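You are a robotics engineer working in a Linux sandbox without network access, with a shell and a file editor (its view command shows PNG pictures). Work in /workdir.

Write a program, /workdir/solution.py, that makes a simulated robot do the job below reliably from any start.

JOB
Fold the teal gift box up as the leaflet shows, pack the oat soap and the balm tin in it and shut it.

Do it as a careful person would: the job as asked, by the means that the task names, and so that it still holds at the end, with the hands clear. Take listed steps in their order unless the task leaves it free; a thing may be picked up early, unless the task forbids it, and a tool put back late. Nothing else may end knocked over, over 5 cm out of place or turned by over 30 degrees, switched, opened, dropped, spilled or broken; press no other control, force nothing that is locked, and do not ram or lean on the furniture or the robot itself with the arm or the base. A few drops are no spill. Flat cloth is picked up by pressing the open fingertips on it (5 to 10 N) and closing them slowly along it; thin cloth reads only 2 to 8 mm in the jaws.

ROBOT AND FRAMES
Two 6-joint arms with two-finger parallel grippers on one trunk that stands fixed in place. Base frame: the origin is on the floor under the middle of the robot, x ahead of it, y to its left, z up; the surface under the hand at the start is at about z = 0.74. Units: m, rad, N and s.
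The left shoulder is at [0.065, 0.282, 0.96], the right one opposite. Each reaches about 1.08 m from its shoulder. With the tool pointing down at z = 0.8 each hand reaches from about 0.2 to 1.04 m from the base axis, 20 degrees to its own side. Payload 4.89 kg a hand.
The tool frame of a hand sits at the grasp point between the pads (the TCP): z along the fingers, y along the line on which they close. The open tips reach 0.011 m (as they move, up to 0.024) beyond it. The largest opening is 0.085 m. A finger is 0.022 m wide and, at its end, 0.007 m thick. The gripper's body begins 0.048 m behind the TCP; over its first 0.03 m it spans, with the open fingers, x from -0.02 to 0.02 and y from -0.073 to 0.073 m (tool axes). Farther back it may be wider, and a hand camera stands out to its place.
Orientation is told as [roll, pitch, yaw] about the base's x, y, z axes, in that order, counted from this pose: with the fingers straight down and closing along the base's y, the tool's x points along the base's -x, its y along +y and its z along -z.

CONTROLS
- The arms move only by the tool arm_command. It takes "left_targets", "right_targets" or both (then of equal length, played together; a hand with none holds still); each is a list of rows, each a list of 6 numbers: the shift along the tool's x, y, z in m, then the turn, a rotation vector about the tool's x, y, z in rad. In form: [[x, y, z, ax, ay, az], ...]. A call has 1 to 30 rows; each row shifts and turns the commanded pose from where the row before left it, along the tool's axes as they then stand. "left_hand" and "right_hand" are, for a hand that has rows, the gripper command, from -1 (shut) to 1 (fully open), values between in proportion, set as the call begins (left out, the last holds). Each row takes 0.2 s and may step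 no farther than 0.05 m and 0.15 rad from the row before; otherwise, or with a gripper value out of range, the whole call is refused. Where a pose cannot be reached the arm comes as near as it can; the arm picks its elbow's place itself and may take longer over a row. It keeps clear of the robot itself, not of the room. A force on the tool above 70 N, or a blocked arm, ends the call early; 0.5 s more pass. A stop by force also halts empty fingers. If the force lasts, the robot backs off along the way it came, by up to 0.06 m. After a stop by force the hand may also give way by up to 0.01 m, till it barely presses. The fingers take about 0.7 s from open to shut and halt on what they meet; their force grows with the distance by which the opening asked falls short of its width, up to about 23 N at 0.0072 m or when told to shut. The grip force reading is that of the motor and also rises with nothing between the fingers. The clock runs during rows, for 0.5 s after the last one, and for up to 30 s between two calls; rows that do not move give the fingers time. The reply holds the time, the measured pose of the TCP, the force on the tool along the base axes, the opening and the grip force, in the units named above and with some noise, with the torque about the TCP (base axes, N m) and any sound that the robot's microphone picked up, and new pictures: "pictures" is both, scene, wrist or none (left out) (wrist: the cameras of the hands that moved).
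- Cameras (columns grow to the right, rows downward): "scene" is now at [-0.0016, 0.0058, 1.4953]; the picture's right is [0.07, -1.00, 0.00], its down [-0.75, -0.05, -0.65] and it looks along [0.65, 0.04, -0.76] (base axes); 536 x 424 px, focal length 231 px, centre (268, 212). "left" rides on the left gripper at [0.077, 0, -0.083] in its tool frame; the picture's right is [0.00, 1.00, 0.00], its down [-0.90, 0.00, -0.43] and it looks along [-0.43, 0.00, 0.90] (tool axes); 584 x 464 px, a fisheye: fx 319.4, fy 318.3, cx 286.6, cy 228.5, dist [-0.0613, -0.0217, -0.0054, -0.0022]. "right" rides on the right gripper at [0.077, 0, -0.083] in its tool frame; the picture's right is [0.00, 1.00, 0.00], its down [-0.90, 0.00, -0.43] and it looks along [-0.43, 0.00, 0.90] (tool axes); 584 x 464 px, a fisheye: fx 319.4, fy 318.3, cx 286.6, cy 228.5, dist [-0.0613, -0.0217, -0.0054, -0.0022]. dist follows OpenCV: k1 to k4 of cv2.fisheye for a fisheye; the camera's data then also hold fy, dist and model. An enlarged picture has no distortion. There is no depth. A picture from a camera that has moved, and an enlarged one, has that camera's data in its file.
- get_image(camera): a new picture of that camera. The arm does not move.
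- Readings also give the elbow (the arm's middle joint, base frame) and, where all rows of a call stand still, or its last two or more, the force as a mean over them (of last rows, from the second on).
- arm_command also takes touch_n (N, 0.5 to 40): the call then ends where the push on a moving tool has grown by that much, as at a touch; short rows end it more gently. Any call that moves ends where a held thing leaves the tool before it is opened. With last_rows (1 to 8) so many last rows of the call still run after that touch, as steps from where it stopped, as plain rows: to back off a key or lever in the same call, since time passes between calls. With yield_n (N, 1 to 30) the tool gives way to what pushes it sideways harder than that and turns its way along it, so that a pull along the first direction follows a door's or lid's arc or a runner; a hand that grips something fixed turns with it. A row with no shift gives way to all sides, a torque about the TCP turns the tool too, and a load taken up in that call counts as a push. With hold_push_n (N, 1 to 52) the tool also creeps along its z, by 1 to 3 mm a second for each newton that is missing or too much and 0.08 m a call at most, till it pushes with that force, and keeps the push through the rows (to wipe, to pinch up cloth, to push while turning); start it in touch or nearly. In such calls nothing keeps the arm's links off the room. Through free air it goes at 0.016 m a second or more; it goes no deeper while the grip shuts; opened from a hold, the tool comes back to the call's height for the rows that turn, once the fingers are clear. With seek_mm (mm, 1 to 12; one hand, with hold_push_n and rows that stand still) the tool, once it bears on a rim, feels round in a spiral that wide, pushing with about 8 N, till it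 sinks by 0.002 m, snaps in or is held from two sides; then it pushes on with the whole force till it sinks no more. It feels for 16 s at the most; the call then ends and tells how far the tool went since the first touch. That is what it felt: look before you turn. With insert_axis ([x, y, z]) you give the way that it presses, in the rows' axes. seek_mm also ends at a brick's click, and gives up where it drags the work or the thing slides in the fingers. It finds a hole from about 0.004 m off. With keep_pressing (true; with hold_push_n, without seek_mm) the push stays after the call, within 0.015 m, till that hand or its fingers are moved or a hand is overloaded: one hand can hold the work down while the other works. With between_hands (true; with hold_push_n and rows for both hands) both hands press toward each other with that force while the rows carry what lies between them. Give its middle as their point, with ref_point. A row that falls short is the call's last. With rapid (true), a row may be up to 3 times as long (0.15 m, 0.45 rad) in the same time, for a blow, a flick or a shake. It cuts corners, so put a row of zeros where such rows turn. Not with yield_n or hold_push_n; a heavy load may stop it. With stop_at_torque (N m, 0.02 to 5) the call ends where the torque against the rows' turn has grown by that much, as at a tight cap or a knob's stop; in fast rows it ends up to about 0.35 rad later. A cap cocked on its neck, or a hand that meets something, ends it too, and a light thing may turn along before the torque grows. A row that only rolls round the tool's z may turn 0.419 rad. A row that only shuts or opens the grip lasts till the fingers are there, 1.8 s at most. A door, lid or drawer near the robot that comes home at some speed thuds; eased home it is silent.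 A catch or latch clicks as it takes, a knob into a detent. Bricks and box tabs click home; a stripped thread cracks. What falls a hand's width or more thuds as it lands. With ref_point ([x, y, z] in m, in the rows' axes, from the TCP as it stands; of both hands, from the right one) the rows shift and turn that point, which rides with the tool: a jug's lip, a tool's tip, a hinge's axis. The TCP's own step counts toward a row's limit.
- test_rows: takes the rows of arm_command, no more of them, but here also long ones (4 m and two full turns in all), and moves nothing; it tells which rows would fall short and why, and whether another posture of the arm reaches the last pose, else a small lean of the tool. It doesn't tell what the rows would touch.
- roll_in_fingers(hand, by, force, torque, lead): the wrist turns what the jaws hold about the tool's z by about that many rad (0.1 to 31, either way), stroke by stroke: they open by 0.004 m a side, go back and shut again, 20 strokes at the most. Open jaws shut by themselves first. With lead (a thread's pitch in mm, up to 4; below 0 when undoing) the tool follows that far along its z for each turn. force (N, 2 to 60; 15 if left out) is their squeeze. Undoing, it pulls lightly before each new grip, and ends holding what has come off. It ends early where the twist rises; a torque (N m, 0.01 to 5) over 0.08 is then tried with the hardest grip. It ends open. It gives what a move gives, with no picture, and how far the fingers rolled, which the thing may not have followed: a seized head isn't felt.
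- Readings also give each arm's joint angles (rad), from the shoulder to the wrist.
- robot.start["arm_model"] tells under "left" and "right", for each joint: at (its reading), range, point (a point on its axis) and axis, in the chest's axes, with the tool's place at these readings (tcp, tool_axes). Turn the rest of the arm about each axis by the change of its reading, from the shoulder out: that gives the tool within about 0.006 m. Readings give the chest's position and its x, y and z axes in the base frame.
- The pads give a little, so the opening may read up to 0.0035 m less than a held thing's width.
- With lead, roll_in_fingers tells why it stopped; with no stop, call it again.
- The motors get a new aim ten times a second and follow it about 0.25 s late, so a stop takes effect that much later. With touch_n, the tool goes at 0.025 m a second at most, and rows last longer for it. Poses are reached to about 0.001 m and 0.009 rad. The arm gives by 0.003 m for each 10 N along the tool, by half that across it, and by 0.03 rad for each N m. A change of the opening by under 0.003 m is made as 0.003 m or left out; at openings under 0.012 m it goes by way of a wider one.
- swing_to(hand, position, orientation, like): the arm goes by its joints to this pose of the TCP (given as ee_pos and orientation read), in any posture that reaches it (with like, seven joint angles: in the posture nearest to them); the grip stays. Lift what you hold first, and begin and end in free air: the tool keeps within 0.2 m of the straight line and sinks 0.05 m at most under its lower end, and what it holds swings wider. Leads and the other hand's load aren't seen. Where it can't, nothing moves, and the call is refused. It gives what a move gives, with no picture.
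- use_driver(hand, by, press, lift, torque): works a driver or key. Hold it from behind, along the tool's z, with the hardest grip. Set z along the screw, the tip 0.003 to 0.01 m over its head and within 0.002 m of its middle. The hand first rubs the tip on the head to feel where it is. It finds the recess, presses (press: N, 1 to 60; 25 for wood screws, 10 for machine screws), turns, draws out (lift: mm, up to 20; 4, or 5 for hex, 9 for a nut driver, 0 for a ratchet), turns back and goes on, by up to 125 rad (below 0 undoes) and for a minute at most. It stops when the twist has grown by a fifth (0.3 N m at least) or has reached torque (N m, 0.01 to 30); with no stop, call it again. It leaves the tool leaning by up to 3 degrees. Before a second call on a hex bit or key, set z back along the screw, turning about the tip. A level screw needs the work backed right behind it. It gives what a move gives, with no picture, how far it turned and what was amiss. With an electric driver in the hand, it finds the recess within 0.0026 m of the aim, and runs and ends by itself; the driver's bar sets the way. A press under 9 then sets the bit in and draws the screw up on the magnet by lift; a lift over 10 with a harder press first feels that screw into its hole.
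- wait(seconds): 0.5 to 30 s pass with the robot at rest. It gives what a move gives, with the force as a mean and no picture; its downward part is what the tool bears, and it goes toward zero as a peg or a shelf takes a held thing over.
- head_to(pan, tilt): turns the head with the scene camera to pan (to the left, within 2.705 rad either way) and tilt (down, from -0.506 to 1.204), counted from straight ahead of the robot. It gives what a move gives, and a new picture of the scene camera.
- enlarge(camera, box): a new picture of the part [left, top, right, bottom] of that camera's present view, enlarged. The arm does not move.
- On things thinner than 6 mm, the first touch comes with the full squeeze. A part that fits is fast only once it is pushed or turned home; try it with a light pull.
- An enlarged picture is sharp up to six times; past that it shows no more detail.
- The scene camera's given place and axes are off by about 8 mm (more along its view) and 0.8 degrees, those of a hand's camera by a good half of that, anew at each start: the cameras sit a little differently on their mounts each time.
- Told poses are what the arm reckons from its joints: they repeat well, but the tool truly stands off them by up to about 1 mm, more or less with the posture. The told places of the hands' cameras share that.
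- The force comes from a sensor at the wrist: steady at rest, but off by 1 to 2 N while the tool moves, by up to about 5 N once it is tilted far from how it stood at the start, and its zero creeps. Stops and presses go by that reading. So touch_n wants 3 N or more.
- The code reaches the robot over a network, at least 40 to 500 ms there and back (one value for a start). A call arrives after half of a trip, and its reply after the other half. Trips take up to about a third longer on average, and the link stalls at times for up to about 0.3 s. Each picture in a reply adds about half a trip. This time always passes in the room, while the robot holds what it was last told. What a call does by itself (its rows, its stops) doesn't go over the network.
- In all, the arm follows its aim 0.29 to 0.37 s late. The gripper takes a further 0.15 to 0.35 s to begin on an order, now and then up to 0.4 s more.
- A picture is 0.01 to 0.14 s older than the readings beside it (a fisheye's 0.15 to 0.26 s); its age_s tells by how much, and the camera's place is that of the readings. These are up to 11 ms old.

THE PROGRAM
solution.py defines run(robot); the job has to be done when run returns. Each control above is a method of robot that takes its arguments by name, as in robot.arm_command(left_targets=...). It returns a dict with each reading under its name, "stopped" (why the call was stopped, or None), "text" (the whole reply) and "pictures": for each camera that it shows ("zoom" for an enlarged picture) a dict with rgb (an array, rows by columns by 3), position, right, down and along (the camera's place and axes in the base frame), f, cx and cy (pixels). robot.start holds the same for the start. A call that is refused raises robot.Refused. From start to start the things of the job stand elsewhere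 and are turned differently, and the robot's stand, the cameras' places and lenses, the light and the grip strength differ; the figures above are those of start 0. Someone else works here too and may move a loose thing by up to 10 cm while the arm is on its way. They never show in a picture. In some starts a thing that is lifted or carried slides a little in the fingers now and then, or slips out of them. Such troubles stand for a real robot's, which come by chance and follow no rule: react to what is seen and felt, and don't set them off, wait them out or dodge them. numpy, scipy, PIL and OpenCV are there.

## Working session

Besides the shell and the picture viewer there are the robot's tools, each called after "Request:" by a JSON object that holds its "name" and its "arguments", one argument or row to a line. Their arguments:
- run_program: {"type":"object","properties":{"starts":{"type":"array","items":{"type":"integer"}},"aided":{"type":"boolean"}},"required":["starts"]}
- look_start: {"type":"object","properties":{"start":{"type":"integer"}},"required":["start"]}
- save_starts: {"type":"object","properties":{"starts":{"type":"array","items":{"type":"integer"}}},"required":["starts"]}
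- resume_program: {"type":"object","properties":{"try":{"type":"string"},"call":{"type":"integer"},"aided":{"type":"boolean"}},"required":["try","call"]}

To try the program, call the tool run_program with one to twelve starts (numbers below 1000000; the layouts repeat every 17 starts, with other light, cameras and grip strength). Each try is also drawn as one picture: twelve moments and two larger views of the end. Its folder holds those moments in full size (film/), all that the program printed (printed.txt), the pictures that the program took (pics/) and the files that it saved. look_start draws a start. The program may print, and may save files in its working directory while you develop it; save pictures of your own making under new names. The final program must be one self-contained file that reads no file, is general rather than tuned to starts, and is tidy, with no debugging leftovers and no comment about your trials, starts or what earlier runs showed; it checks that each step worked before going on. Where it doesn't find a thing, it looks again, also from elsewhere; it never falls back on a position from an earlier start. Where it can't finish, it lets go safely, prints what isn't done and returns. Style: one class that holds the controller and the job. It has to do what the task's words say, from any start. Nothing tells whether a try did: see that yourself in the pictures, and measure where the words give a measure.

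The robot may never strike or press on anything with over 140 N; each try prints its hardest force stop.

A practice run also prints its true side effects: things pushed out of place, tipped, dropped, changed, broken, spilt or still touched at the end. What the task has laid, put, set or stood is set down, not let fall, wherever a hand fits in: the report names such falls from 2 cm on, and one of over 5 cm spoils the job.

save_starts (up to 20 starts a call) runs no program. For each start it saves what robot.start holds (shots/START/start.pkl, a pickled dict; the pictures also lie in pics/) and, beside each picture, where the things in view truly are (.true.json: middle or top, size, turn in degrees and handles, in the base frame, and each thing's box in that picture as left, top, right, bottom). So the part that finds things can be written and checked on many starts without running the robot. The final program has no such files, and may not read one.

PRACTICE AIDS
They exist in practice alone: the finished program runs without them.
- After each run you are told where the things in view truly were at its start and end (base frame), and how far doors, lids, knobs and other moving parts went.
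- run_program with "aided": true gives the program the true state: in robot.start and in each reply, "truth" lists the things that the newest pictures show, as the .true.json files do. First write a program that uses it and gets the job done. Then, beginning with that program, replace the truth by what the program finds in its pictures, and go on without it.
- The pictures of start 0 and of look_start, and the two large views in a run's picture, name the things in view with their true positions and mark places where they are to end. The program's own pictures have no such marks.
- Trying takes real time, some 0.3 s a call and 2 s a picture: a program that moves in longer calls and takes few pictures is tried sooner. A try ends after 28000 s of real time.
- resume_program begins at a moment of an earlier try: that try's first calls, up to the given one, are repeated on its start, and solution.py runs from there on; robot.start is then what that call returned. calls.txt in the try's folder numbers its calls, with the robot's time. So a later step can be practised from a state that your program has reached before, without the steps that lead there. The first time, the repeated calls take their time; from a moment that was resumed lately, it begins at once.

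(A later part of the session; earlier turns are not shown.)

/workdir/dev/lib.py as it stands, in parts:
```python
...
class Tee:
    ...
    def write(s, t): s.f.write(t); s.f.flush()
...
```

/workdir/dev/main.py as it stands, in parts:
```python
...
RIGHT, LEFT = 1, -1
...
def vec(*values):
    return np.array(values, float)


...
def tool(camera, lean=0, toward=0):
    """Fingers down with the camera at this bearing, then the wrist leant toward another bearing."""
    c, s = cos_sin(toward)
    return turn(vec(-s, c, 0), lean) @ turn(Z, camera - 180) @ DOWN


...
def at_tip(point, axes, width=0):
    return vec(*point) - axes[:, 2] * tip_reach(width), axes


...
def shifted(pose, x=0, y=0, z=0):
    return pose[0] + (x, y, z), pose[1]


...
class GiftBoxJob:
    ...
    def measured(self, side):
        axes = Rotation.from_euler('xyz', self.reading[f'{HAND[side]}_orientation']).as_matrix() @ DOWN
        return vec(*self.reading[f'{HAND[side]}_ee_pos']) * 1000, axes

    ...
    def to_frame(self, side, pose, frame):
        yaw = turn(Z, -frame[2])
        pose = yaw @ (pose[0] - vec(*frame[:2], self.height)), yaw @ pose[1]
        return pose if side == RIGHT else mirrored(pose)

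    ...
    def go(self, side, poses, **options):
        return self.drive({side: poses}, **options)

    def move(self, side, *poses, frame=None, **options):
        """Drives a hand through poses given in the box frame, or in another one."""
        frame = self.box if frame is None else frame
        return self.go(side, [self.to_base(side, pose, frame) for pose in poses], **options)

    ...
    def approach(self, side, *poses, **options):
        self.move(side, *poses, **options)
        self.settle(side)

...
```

Request:
{"name": "run_program", "arguments": {
  "starts": [111,112,113,114,115,116],
  "aided": false
}}

```text
start 111: the program ran to its end; ended at 874 s after 367 calls; force stops 0; side effects: none; picture: runs/064_start111/film.png
truly, at the start (base frame, m): teal gift box middle [0.731, 0.087, 0.741], turned -157.0 degrees; oat soap middle [0.713, 0.389, 0.749], turned -112.0 degrees; teal gift box inside top [0.733, 0.084, 0.743], turned -157.0 degrees; balm tin middle [0.628, -0.284, 0.749], turned -92.0 degrees; teal gift box right inner wall middle [0.553, 0.011, 0.741], turned to 0.0 degrees (shut 90.0, open 0.0); teal gift box right back ear middle [0.66, -0.035, 0.741], turned to 0.0 degrees (shut 90.0, open 0.0); teal gift box right lid wing middle [0.702, -0.11, 0.741], turned to 0.0 degrees (shut 90.0, open 0.0); teal gift box right wall top middle [0.585, 0.024, 0.741], turned to 0.0 degrees (shut 90.0, open 0.0); teal gift box right outer wall middle [0.617, 0.038, 0.741], turned to -0.0 degrees (shut 90.0, open 0.0); teal gift box front wall middle [0.698, 0.166, 0.741], turned to 0.0 degrees (shut 90.0, open 0.0); teal gift box right front ear middle [0.594, 0.12, 0.741], turned to -0.0 degrees (shut 90.0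, open 0.0); teal gift box lid middle [0.799, -0.068, 0.741], turned to -0.0 degrees (shut 90.0, open 0.0); teal gift box back wall middle [0.765, 0.009, 0.741], turned to -0.0 degrees (shut 90.0, open 0.0); teal gift box left front ear middle [0.803, 0.21, 0.741], turned to -0.0 degrees (shut 90.0, open 0.0); teal gift box tuck flap middle [0.83, -0.142, 0.741], turned to -0.0 degrees (shut 90.0, open 0.0); teal gift box left outer wall middle [0.846, 0.137, 0.741], turned to -0.0 degrees (shut 90.0, open 0.0)
truly, at the end (base frame, m): teal gift box middle [0.557, 0.0, 0.741], turned -89.0 degrees; oat soap middle [0.566, 0.042, 0.752], turned 176.0 degrees; teal gift box left wall top middle [0.555, 0.091, 0.804], turned to 91.4 degrees (shut 90.0, open 0.0); teal gift box right wall top middle [0.559, -0.09, 0.804], turned to 91.1 degrees (shut 90.0, open 0.0); teal gift box left outer wall middle [0.555, 0.094, 0.773], turned to 89.6 degrees (shut 90.0, open 0.0); teal gift box right outer wall middle [0.559, -0.093, 0.773], turned to 89.6 degrees (shut 90.0, open 0.0); teal gift box left lid wing middle [0.556, 0.083, 0.78], turned to 89.0 degrees (shut 90.0, open 0.0); teal gift box left inner wall middle [0.555, 0.087, 0.773], turned to 87.9 degrees (shut 90.0, open 0.0); teal gift box right lid wing middle [0.559, -0.082, 0.78], turned to 89.2 degrees (shut 90.0, open 0.0); teal gift box right inner wall middle [0.559, -0.086, 0.773], turned to 88.3 degrees (shut 90.0, open 0.0); teal gift box lid middle [0.557, 0.0, 0.803], turned to 90.7 degrees (shut 90.0, open 0.0); teal gift box tuck flap middle [0.505, 0.0, 0.773], turned to 88.9 degrees (shut 90.0, open 0.0); teal gift box front wall middle [0.502, -0.001, 0.773], turned to 89.2 degrees (shut 90.0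, open 0.0); teal gift box back wall middle [0.61, 0.001, 0.773], turned to 91.2 degrees (shut 90.0, open 0.0)
truly, parts that move: teal gift box right inner wall turns from 90 (shut) to 0 (open) degrees: 0 at the start, 0 to 100.5 on the way, 88.3 at the end; teal gift box right back ear turns from 90 (shut) to 0 (open) degrees: 0 at the start, -21.2 to 144.1 on the way, 89.5 at the end; teal gift box right lid wing turns from 90 (shut) to 0 (open) degrees: 0 at the start, 0 to 150.2 on the way, 89.2 at the end; teal gift box right wall top turns from 90 (shut) to 0 (open) degrees: 0 at the start, 0 to 99.4 on the way, 91.1 at the end; teal gift box right outer wall turns from 90 (shut) to 0 (open) degrees: -0 at the start, -0.4 to 90.4 on the way, 89.6 at the end; teal gift box front wall turns from 90 (shut) to 0 (open) degrees: 0 at the start, 0 to 144.5 on the way, 89.2 at the end; teal gift box right front ear turns from 90 (shut) to 0 (open) degrees: -0 at the start, -22.5 to 147.4 on the way, 89.5 at the end; teal gift box lid turns from 90 (shut) to 0 (open) degrees: -0 at the start, -1.5 to 90.7 on the way, 90.7 at the end
The box is folded, packed and shut.

start 112: the program ran to its end; ended at 872 s after 443 calls; force stops 0; side effects: none; picture: runs/064_start112/film.png
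truly, at the start (base frame, m): teal gift box middle [0.676, -0.154, 0.741], turned -40.0 degrees; oat soap middle [0.782, 0.267, 0.749], turned 169.0 degrees; teal gift box inside top [0.678, -0.151, 0.743], turned -40.0 degrees; balm tin middle [0.587, -0.351, 0.749], turned 59.0 degrees; teal gift box left lid wing middle [0.703, 0.044, 0.741], turned to 0.0 degrees (shut 90.0, open 0.0); teal gift box front wall middle [0.621, -0.22, 0.741], turned to 0.0 degrees (shut 90.0, open 0.0); teal gift box left back ear middle [0.642, -0.017, 0.741], turned to 0.0 degrees (shut 90.0, open 0.0); teal gift box right front ear middle [0.709, -0.291, 0.741], turned to -0.0 degrees (shut 90.0, open 0.0); teal gift box left front ear middle [0.534, -0.146, 0.741], turned to -0.0 degrees (shut 90.0, open 0.0); teal gift box left inner wall middle [0.526, -0.03, 0.741], turned to 0.0 degrees (shut 90.0, open 0.0); teal gift box left wall top middle [0.553, -0.052, 0.741], turned to 0.0 degrees (shut 90.0, open 0.0); teal gift box tuck flap middle [0.835, 0.038, 0.741], turned to -0.0 degrees (shut 90.0, open 0.0); teal gift box lid middle [0.784, -0.024, 0.741], turned to -0.0 degrees (shut 90.0, open 0.0); teal gift box left outer wall middle [0.579, -0.074, 0.741], turned to -0.0 degrees (shut 90.0, open 0.0); teal gift box back wall middle [0.73, -0.088, 0.741], turned to -0.0 degrees (shut 90.0, open 0.0); teal gift box right outer wall middle [0.772, -0.234, 0.741], turned to -0.0 degrees (shut 90.0, open 0.0)
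truly, at the end (base frame, m): teal gift box middle [0.553, 0.002, 0.741], turned -91.0 degrees; oat soap middle [0.561, 0.042, 0.752], turned 174.0 degrees; teal gift box inside top [0.557, 0.002, 0.743], turned -91.0 degrees; teal gift box left wall top middle [0.554, 0.092, 0.804], turned to 90.9 degrees (shut 90.0, open 0.0); teal gift box right wall top middle [0.552, -0.088, 0.804], turned to 94.4 degrees (shut 90.0, open 0.0); teal gift box left outer wall middle [0.554, 0.096, 0.773], turned to 89.6 degrees (shut 90.0, open 0.0); teal gift box right outer wall middle [0.552, -0.091, 0.773], turned to 89.6 degrees (shut 90.0, open 0.0); teal gift box left lid wing middle [0.554, 0.085, 0.78], turned to 89.1 degrees (shut 90.0, open 0.0); teal gift box left inner wall middle [0.554, 0.089, 0.773], turned to 88.5 degrees (shut 90.0, open 0.0); teal gift box right lid wing middle [0.553, -0.08, 0.78], turned to 89.8 degrees (shut 90.0, open 0.0); teal gift box right inner wall middle [0.552, -0.084, 0.773], turned to 84.9 degrees (shut 90.0, open 0.0); teal gift box right back ear middle [0.581, -0.088, 0.771], turned to 89.5 degrees (shut 90.0, open 0.0); teal gift box lid middle [0.553, 0.002, 0.803], turned to 90.2 degrees (shut 90.0, open 0.0); teal gift box tuck flap middle [0.501, 0.003, 0.774], turned to 89.4 degrees (shut 90.0, open 0.0); teal gift box front wall middle [0.498, 0.003, 0.773], turned to 89.2 degrees (shut 90.0, open 0.0); teal gift box back wall middle [0.606, 0.002, 0.773], turned to 91.1 degrees (shut 90.0, open 0.0)
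truly, parts that move: teal gift box left lid wing turns from 90 (shut) to 0 (open) degrees: 0 at the start, 0 to 150.1 on the way, 89.1 at the end; teal gift box front wall turns from 90 (shut) to 0 (open) degrees: 0 at the start, 0 to 144 on the way, 89.2 at the end; teal gift box left back ear turns from 90 (shut) to 0 (open) degrees: 0 at the start, -22.8 to 143.7 on the way, 89.5 at the end; teal gift box right front ear turns from 90 (shut) to 0 (open) degrees: -0 at the start, -21 to 145 on the way, 89.5 at the end; teal gift box left front ear turns from 90 (shut) to 0 (open) degrees: -0 at the start, -21 to 149.1 on the way, 89.5 at the end; teal gift box left inner wall turns from 90 (shut) to 0 (open) degrees: 0 at the start, 0 to 107.5 on the way, 88.5 at the end; teal gift box left wall top turns from 90 (shut) to 0 (open) degrees: 0 at the start, -0.1 to 97.9 on the way, 90.9 at the end; teal gift box tuck flap turns from 90 (shut) to 0 (open) degrees: -0 at the start, -0 to 102.3 on the way, 89.4 at the end
Trying again: the oat soap has slid down in the fingers
Trying again: a hand fell short: stopped in row 5 (left hand): the held thing left the tool; the commanded pose is now the measured one
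The box is folded, packed and shut.

start 113: the program ran to its end; ended at 994 s after 402 calls; force stops 0; side effects: none; picture: runs/064_start113/film.png
truly, at the start (base frame, m): teal gift box middle [0.728, 0.119, 0.741], turned -74.0 degrees; oat soap middle [0.607, 0.388, 0.749], turned -78.0 degrees; teal gift box inside top [0.732, 0.12, 0.743], turned -74.0 degrees; balm tin middle [0.77, -0.168, 0.749], turned -34.0 degrees; teal gift box left inner wall middle [0.675, 0.305, 0.741], turned to 0.0 degrees (shut 90.0, open 0.0); teal gift box left wall top middle [0.684, 0.272, 0.741], turned to 0.0 degrees (shut 90.0, open 0.0); teal gift box left front ear middle [0.616, 0.205, 0.741], turned to -0.0 degrees (shut 90.0, open 0.0); teal gift box right front ear middle [0.679, -0.014, 0.741], turned to -0.0 degrees (shut 90.0, open 0.0); teal gift box left outer wall middle [0.694, 0.239, 0.741], turned to -0.0 degrees (shut 90.0, open 0.0); teal gift box right inner wall middle [0.782, -0.068, 0.741], turned to 0.0 degrees (shut 90.0, open 0.0); teal gift box left back ear middle [0.778, 0.251, 0.741], turned to 0.0 degrees (shut 90.0, open 0.0); teal gift box right wall top middle [0.773, -0.035, 0.741], turned to 0.0 degrees (shut 90.0, open 0.0); teal gift box front wall middle [0.647, 0.095, 0.741], turned to 0.0 degrees (shut 90.0, open 0.0); teal gift box right outer wall middle [0.763, -0.001, 0.741], turned to -0.0 degrees (shut 90.0, open 0.0); teal gift box left lid wing middle [0.862, 0.267, 0.741], turned to 0.0 degrees (shut 90.0, open 0.0); teal gift box back wall middle [0.811, 0.143, 0.741], turned to -0.0 degrees (shut 90.0, open 0.0)
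truly, at the end (base frame, m): teal gift box middle [0.604, 0.001, 0.741], turned -89.0 degrees; oat soap middle [0.608, 0.041, 0.752], turned -4.0 degrees; teal gift box left wall top middle [0.602, 0.092, 0.804], turned to 91.5 degrees (shut 90.0, open 0.0); teal gift box right wall top middle [0.606, -0.089, 0.804], turned to 91.4 degrees (shut 90.0, open 0.0); teal gift box left outer wall middle [0.602, 0.095, 0.773], turned to 89.6 degrees (shut 90.0, open 0.0); teal gift box left front ear middle [0.571, 0.091, 0.772], turned to 89.5 degrees (shut 90.0, open 0.0); teal gift box right outer wall middle [0.606, -0.092, 0.773], turned to 89.6 degrees (shut 90.0, open 0.0); teal gift box left inner wall middle [0.602, 0.088, 0.773], turned to 87.8 degrees (shut 90.0, open 0.0); teal gift box left lid wing middle [0.603, 0.084, 0.779], turned to 89.8 degrees (shut 90.0, open 0.0); teal gift box right lid wing middle [0.606, -0.081, 0.779], turned to 89.0 degrees (shut 90.0, open 0.0); teal gift box right inner wall middle [0.605, -0.085, 0.773], turned to 88.0 degrees (shut 90.0, open 0.0); teal gift box lid middle [0.604, 0.001, 0.803], turned to 91.0 degrees (shut 90.0, open 0.0); teal gift box tuck flap middle [0.552, 0.0, 0.773], turned to 88.6 degrees (shut 90.0, open 0.0); teal gift box front wall middle [0.549, 0.0, 0.773], turned to 89.2 degrees (shut 90.0, open 0.0); teal gift box back wall middle [0.657, 0.003, 0.773], turned to 91.2 degrees (shut 90.0, open 0.0)
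truly, parts that move: teal gift box left inner wall turns from 90 (shut) to 0 (open) degrees: 0 at the start, 0 to 99.5 on the way, 87.8 at the end; teal gift box left wall top turns from 90 (shut) to 0 (open) degrees: 0 at the start, -0.2 to 99.2 on the way, 91.5 at the end; teal gift box left front ear turns from 90 (shut) to 0 (open) degrees: -0 at the start, -18 to 149.3 on the way, 89.5 at the end; teal gift box right front ear turns from 90 (shut) to 0 (open) degrees: -0 at the start, -18 to 146.2 on the way, 89.5 at the end; teal gift box left outer wall turns from 90 (shut) to 0 (open) degrees: -0 at the start, -0.4 to 90.4 on the way, 89.6 at the end; teal gift box right inner wall turns from 90 (shut) to 0 (open) degrees: 0 at the start, 0 to 100.4 on the way, 88 at the end; teal gift box left back ear turns from 90 (shut) to 0 (open) degrees: 0 at the start, -26.9 to 145.2 on the way, 89.5 at the end; teal gift box right wall top turns from 90 (shut) to 0 (open) degrees: 0 at the start, -0.1 to 99.5 on the way, 91.4 at the end
The box is folded, packed and shut.

start 114: the program ran to its end; ended at 868 s after 392 calls; force stops 0; side effects: none; picture: runs/064_start114/film.png
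truly, at the start (base frame, m): teal gift box middle [0.684, -0.056, 0.741], turned -74.0 degrees; oat soap middle [0.82, 0.281, 0.749], turned -22.0 degrees; teal gift box inside top [0.688, -0.055, 0.743], turned -74.0 degrees; balm tin middle [0.919, -0.249, 0.749], turned -51.0 degrees; teal gift box left inner wall middle [0.63, 0.13, 0.741], turned to 0.0 degrees (shut 90.0, open 0.0); teal gift box left wall top middle [0.64, 0.097, 0.741], turned to 0.0 degrees (shut 90.0, open 0.0); teal gift box left front ear middle [0.572, 0.029, 0.741], turned to -0.0 degrees (shut 90.0, open 0.0); teal gift box left outer wall middle [0.649, 0.064, 0.741], turned to -0.0 degrees (shut 90.0, open 0.0); teal gift box right front ear middle [0.635, -0.189, 0.741], turned to -0.0 degrees (shut 90.0, open 0.0); teal gift box left back ear middle [0.733, 0.076, 0.741], turned to 0.0 degrees (shut 90.0, open 0.0); teal gift box right wall top middle [0.729, -0.21, 0.741], turned to 0.0 degrees (shut 90.0, open 0.0); teal gift box right inner wall middle [0.738, -0.243, 0.741], turned to 0.0 degrees (shut 90.0, open 0.0); teal gift box right outer wall middle [0.719, -0.176, 0.741], turned to -0.0 degrees (shut 90.0, open 0.0); teal gift box front wall middle [0.602, -0.08, 0.741], turned to -0.0 degrees (shut 90.0, open 0.0); teal gift box left lid wing middle [0.818, 0.092, 0.741], turned to 0.0 degrees (shut 90.0, open 0.0); teal gift box right back ear middle [0.797, -0.142, 0.741], turned to 0.0 degrees (shut 90.0, open 0.0)
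truly, at the end (base frame, m): teal gift box middle [0.649, 0.001, 0.741], turned -90.0 degrees; oat soap middle [0.658, 0.041, 0.752], turned -5.0 degrees; balm tin middle [0.655, -0.025, 0.752], turned -54.0 degrees; teal gift box left wall top middle [0.649, 0.091, 0.805], turned to 80.7 degrees (shut 90.0, open 0.0); teal gift box right wall top middle [0.648, -0.09, 0.804], turned to 91.0 degrees (shut 90.0, open 0.0); teal gift box left outer wall middle [0.649, 0.094, 0.773], turned to 89.6 degrees (shut 90.0, open 0.0); teal gift box right outer wall middle [0.648, -0.093, 0.773], turned to 89.6 degrees (shut 90.0, open 0.0); teal gift box left inner wall middle [0.649, 0.087, 0.775], turned to 98.6 degrees (shut 90.0, open 0.0); teal gift box left lid wing middle [0.65, 0.083, 0.779], turned to 89.3 degrees (shut 90.0, open 0.0); teal gift box right inner wall middle [0.648, -0.086, 0.773], turned to 88.3 degrees (shut 90.0, open 0.0); teal gift box right lid wing middle [0.65, -0.081, 0.779], turned to 90.3 degrees (shut 90.0, open 0.0); teal gift box lid middle [0.649, 0.001, 0.802], turned to 91.2 degrees (shut 90.0, open 0.0); teal gift box front wall middle [0.594, 0.001, 0.773], turned to 89.2 degrees (shut 90.0, open 0.0); teal gift box tuck flap middle [0.597, 0.001, 0.772], turned to 88.4 degrees (shut 90.0, open 0.0); teal gift box back wall middle [0.702, 0.001, 0.773], turned to 91.2 degrees (shut 90.0, open 0.0)
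truly, parts that move: teal gift box left inner wall turns from 90 (shut) to 0 (open) degrees: 0 at the start, 0 to 99.8 on the way, 98.6 at the end; teal gift box left wall top turns from 90 (shut) to 0 (open) degrees: 0 at the start, -0.2 to 98.3 on the way, 80.7 at the end; teal gift box left front ear turns from 90 (shut) to 0 (open) degrees: -0 at the start, -22.7 to 148.7 on the way, 89.5 at the end; teal gift box left outer wall turns from 90 (shut) to 0 (open) degrees: -0 at the start, -0.4 to 90.4 on the way, 89.6 at the end; teal gift box right front ear turns from 90 (shut) to 0 (open) degrees: -0 at the start, -22.7 to 148.4 on the way, 89.5 at the end; teal gift box left back ear turns from 90 (shut) to 0 (open) degrees: 0 at the start, -27.3 to 141.6 on the way, 89.5 at the end; teal gift box right wall top turns from 90 (shut) to 0 (open) degrees: 0 at the start, -0.1 to 99.5 on the way, 91 at the end; teal gift box right inner wall turns from 90 (shut) to 0 (open) degrees: 0 at the start, 0 to 99.8 on the way, 88.3 at the end
The box is folded, packed and shut.

start 115: the program ran to its end; ended at 871 s after 390 calls; force stops 0; side effects: none; picture: runs/064_start115/film.png
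truly, at the start (base frame, m): teal gift box middle [0.625, -0.059, 0.741], turned -86.0 degrees; oat soap middle [0.769, 0.23, 0.749], turned -104.0 degrees; teal gift box inside top [0.629, -0.059, 0.743], turned -86.0 degrees; balm tin middle [0.658, -0.347, 0.749], turned -82.0 degrees; teal gift box right inner wall middle [0.64, -0.253, 0.741], turned to 0.0 degrees (shut 90.0, open 0.0); teal gift box right wall top middle [0.637, -0.219, 0.741], turned to 0.0 degrees (shut 90.0, open 0.0); teal gift box right outer wall middle [0.634, -0.184, 0.741], turned to -0.0 degrees (shut 90.0, open 0.0); teal gift box right back ear middle [0.717, -0.166, 0.741], turned to 0.0 degrees (shut 90.0, open 0.0); teal gift box right front ear middle [0.55, -0.179, 0.741], turned to -0.0 degrees (shut 90.0, open 0.0); teal gift box right lid wing middle [0.802, -0.151, 0.741], turned to 0.0 degrees (shut 90.0, open 0.0)
truly, at the end (base frame, m): teal gift box middle [0.558, 0.0, 0.741], turned -90.0 degrees; oat soap middle [0.565, 0.042, 0.752], turned 175.0 degrees; teal gift box left wall top middle [0.557, 0.09, 0.804], turned to 93.7 degrees (shut 90.0, open 0.0); teal gift box right wall top middle [0.558, -0.09, 0.804], turned to 91.3 degrees (shut 90.0, open 0.0); teal gift box left outer wall middle [0.557, 0.094, 0.773], turned to 89.6 degrees (shut 90.0, open 0.0); teal gift box right front ear middle [0.527, -0.09, 0.772], turned to 89.5 degrees (shut 90.0, open 0.0); teal gift box right outer wall middle [0.558, -0.093, 0.773], turned to 89.6 degrees (shut 90.0, open 0.0); teal gift box left lid wing middle [0.558, 0.082, 0.779], turned to 89.6 degrees (shut 90.0, open 0.0); teal gift box left inner wall middle [0.557, 0.087, 0.773], turned to 85.7 degrees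 (shut 90.0, open 0.0); teal gift box right lid wing middle [0.559, -0.082, 0.779], turned to 89.3 degrees (shut 90.0, open 0.0); teal gift box right inner wall middle [0.558, -0.086, 0.773], turned to 88.0 degrees (shut 90.0, open 0.0); teal gift box lid middle [0.558, 0.0, 0.803], turned to 90.9 degrees (shut 90.0, open 0.0); teal gift box tuck flap middle [0.506, 0.0, 0.773], turned to 88.7 degrees (shut 90.0, open 0.0); teal gift box front wall middle [0.503, 0.0, 0.773], turned to 89.2 degrees (shut 90.0, open 0.0); teal gift box back wall middle [0.611, 0.0, 0.773], turned to 91.2 degrees (shut 90.0, open 0.0)
truly, parts that move: teal gift box right inner wall turns from 90 (shut) to 0 (open) degrees: 0 at the start, 0 to 100.6 on the way, 88 at the end; teal gift box right wall top turns from 90 (shut) to 0 (open) degrees: 0 at the start, -0.1 to 99.4 on the way, 91.3 at the end; teal gift box right outer wall turns from 90 (shut) to 0 (open) degrees: -0 at the start, -0 to 90.4 on the way, 89.6 at the end; teal gift box right back ear turns from 90 (shut) to 0 (open) degrees: 0 at the start, -20.6 to 143 on the way, 89.5 at the end; teal gift box right front ear turns from 90 (shut) to 0 (open) degrees: -0 at the start, -20.9 to 146.9 on the way, 89.5 at the end; teal gift box right lid wing turns from 90 (shut) to 0 (open) degrees: 0 at the start, 0 to 150 on the way, 89.3 at the end; teal gift box left inner wall turns from 90 (shut) to 0 (open) degrees: 0 at the start, 0 to 99.9 on the way, 85.7 at the end; teal gift box left wall top turns from 90 (shut) to 0 (open) degrees: 0 at the start, -0.1 to 96.9 on the way, 93.7 at the end
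The box is folded, packed and shut.

start 116: the program ran to its end; ended at 868 s after 383 calls; force stops 0; side effects: none; picture: runs/064_start116/film.png
truly, at the start (base frame, m): teal gift box middle [0.719, 0.005, 0.741], turned 74.0 degrees; oat soap middle [0.678, 0.362, 0.749], turned 166.0 degrees; teal gift box inside top [0.715, 0.006, 0.743], turned 74.0 degrees; balm tin middle [0.61, -0.336, 0.749], turned 110.0 degrees; teal gift box left inner wall middle [0.666, -0.182, 0.741], turned to 0.0 degrees (shut 90.0, open 0.0); teal gift box left wall top middle [0.675, -0.149, 0.741], turned to 0.0 degrees (shut 90.0, open 0.0); teal gift box left outer wall middle [0.685, -0.115, 0.741], turned to -0.0 degrees (shut 90.0, open 0.0); teal gift box left front ear middle [0.769, -0.127, 0.741], turned to -0.0 degrees (shut 90.0, open 0.0); teal gift box left back ear middle [0.607, -0.082, 0.741], turned to 0.0 degrees (shut 90.0, open 0.0); teal gift box right inner wall middle [0.772, 0.192, 0.741], turned to 0.0 degrees (shut 90.0, open 0.0); teal gift box right wall top middle [0.762, 0.159, 0.741], turned to 0.0 degrees (shut 90.0, open 0.0); teal gift box left lid wing middle [0.527, -0.05, 0.741], turned to 0.0 degrees (shut 90.0, open 0.0); teal gift box right back ear middle [0.669, 0.137, 0.741], turned to 0.0 degrees (shut 90.0, open 0.0); teal gift box right lid wing middle [0.584, 0.152, 0.741], turned to 0.0 degrees (shut 90.0, open 0.0); teal gift box right outer wall middle [0.753, 0.125, 0.741], turned to -0.0 degrees (shut 90.0, open 0.0); teal gift box front wall middle [0.801, -0.018, 0.741], turned to 0.0 degrees (shut 90.0, open 0.0)
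truly, at the end (base frame, m): teal gift box middle [0.553, 0.002, 0.741], turned -90.0 degrees; oat soap middle [0.562, 0.045, 0.752], turned 175.0 degrees; teal gift box left wall top middle [0.553, 0.092, 0.804], turned to 91.1 degrees (shut 90.0, open 0.0); teal gift box right wall top middle [0.553, -0.088, 0.804], turned to 92.3 degrees (shut 90.0, open 0.0); teal gift box left outer wall middle [0.553, 0.096, 0.773], turned to 89.6 degrees (shut 90.0, open 0.0); teal gift box right outer wall middle [0.553, -0.091, 0.773], turned to 89.6 degrees (shut 90.0, open 0.0); teal gift box left lid wing middle [0.554, 0.085, 0.78], turned to 89.0 degrees (shut 90.0, open 0.0); teal gift box left inner wall middle [0.553, 0.089, 0.773], turned to 88.2 degrees (shut 90.0, open 0.0); teal gift box right lid wing middle [0.553, -0.08, 0.78], turned to 89.5 degrees (shut 90.0, open 0.0); teal gift box right inner wall middle [0.553, -0.084, 0.773], turned to 87.0 degrees (shut 90.0, open 0.0); teal gift box right back ear middle [0.582, -0.088, 0.771], turned to 89.5 degrees (shut 90.0, open 0.0); teal gift box lid middle [0.553, 0.002, 0.803], turned to 90.5 degrees (shut 90.0, open 0.0); teal gift box tuck flap middle [0.501, 0.002, 0.773], turned to 89.1 degrees (shut 90.0, open 0.0); teal gift box front wall middle [0.498, 0.002, 0.773], turned to 89.2 degrees (shut 90.0, open 0.0); teal gift box back wall middle [0.606, 0.002, 0.773], turned to 91.2 degrees (shut 90.0, open 0.0)
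truly, parts that move: teal gift box left inner wall turns from 90 (shut) to 0 (open) degrees: 0 at the start, 0 to 104.4 on the way, 88.2 at the end; teal gift box left wall top turns from 90 (shut) to 0 (open) degrees: 0 at the start, -0.1 to 98 on the way, 91.1 at the end; teal gift box left outer wall turns from 90 (shut) to 0 (open) degrees: -0 at the start, -0.4 to 90.4 on the way, 89.6 at the end; teal gift box left front ear turns from 90 (shut) to 0 (open) degrees: -0 at the start, -22 to 146.1 on the way, 89.5 at the end; teal gift box left back ear turns from 90 (shut) to 0 (open) degrees: 0 at the start, -26.2 to 141.9 on the way, 89.5 at the end; teal gift box right inner wall turns from 90 (shut) to 0 (open) degrees: 0 at the start, 0 to 100.6 on the way, 87 at the end; teal gift box right wall top turns from 90 (shut) to 0 (open) degrees: 0 at the start, -0.1 to 99.5 on the way, 92.3 at the end; teal gift box left lid wing turns from 90 (shut) to 0 (open) degrees: 0 at the start, 0 to 148 on the way, 89 at the end
The box is folded, packed and shut.
```

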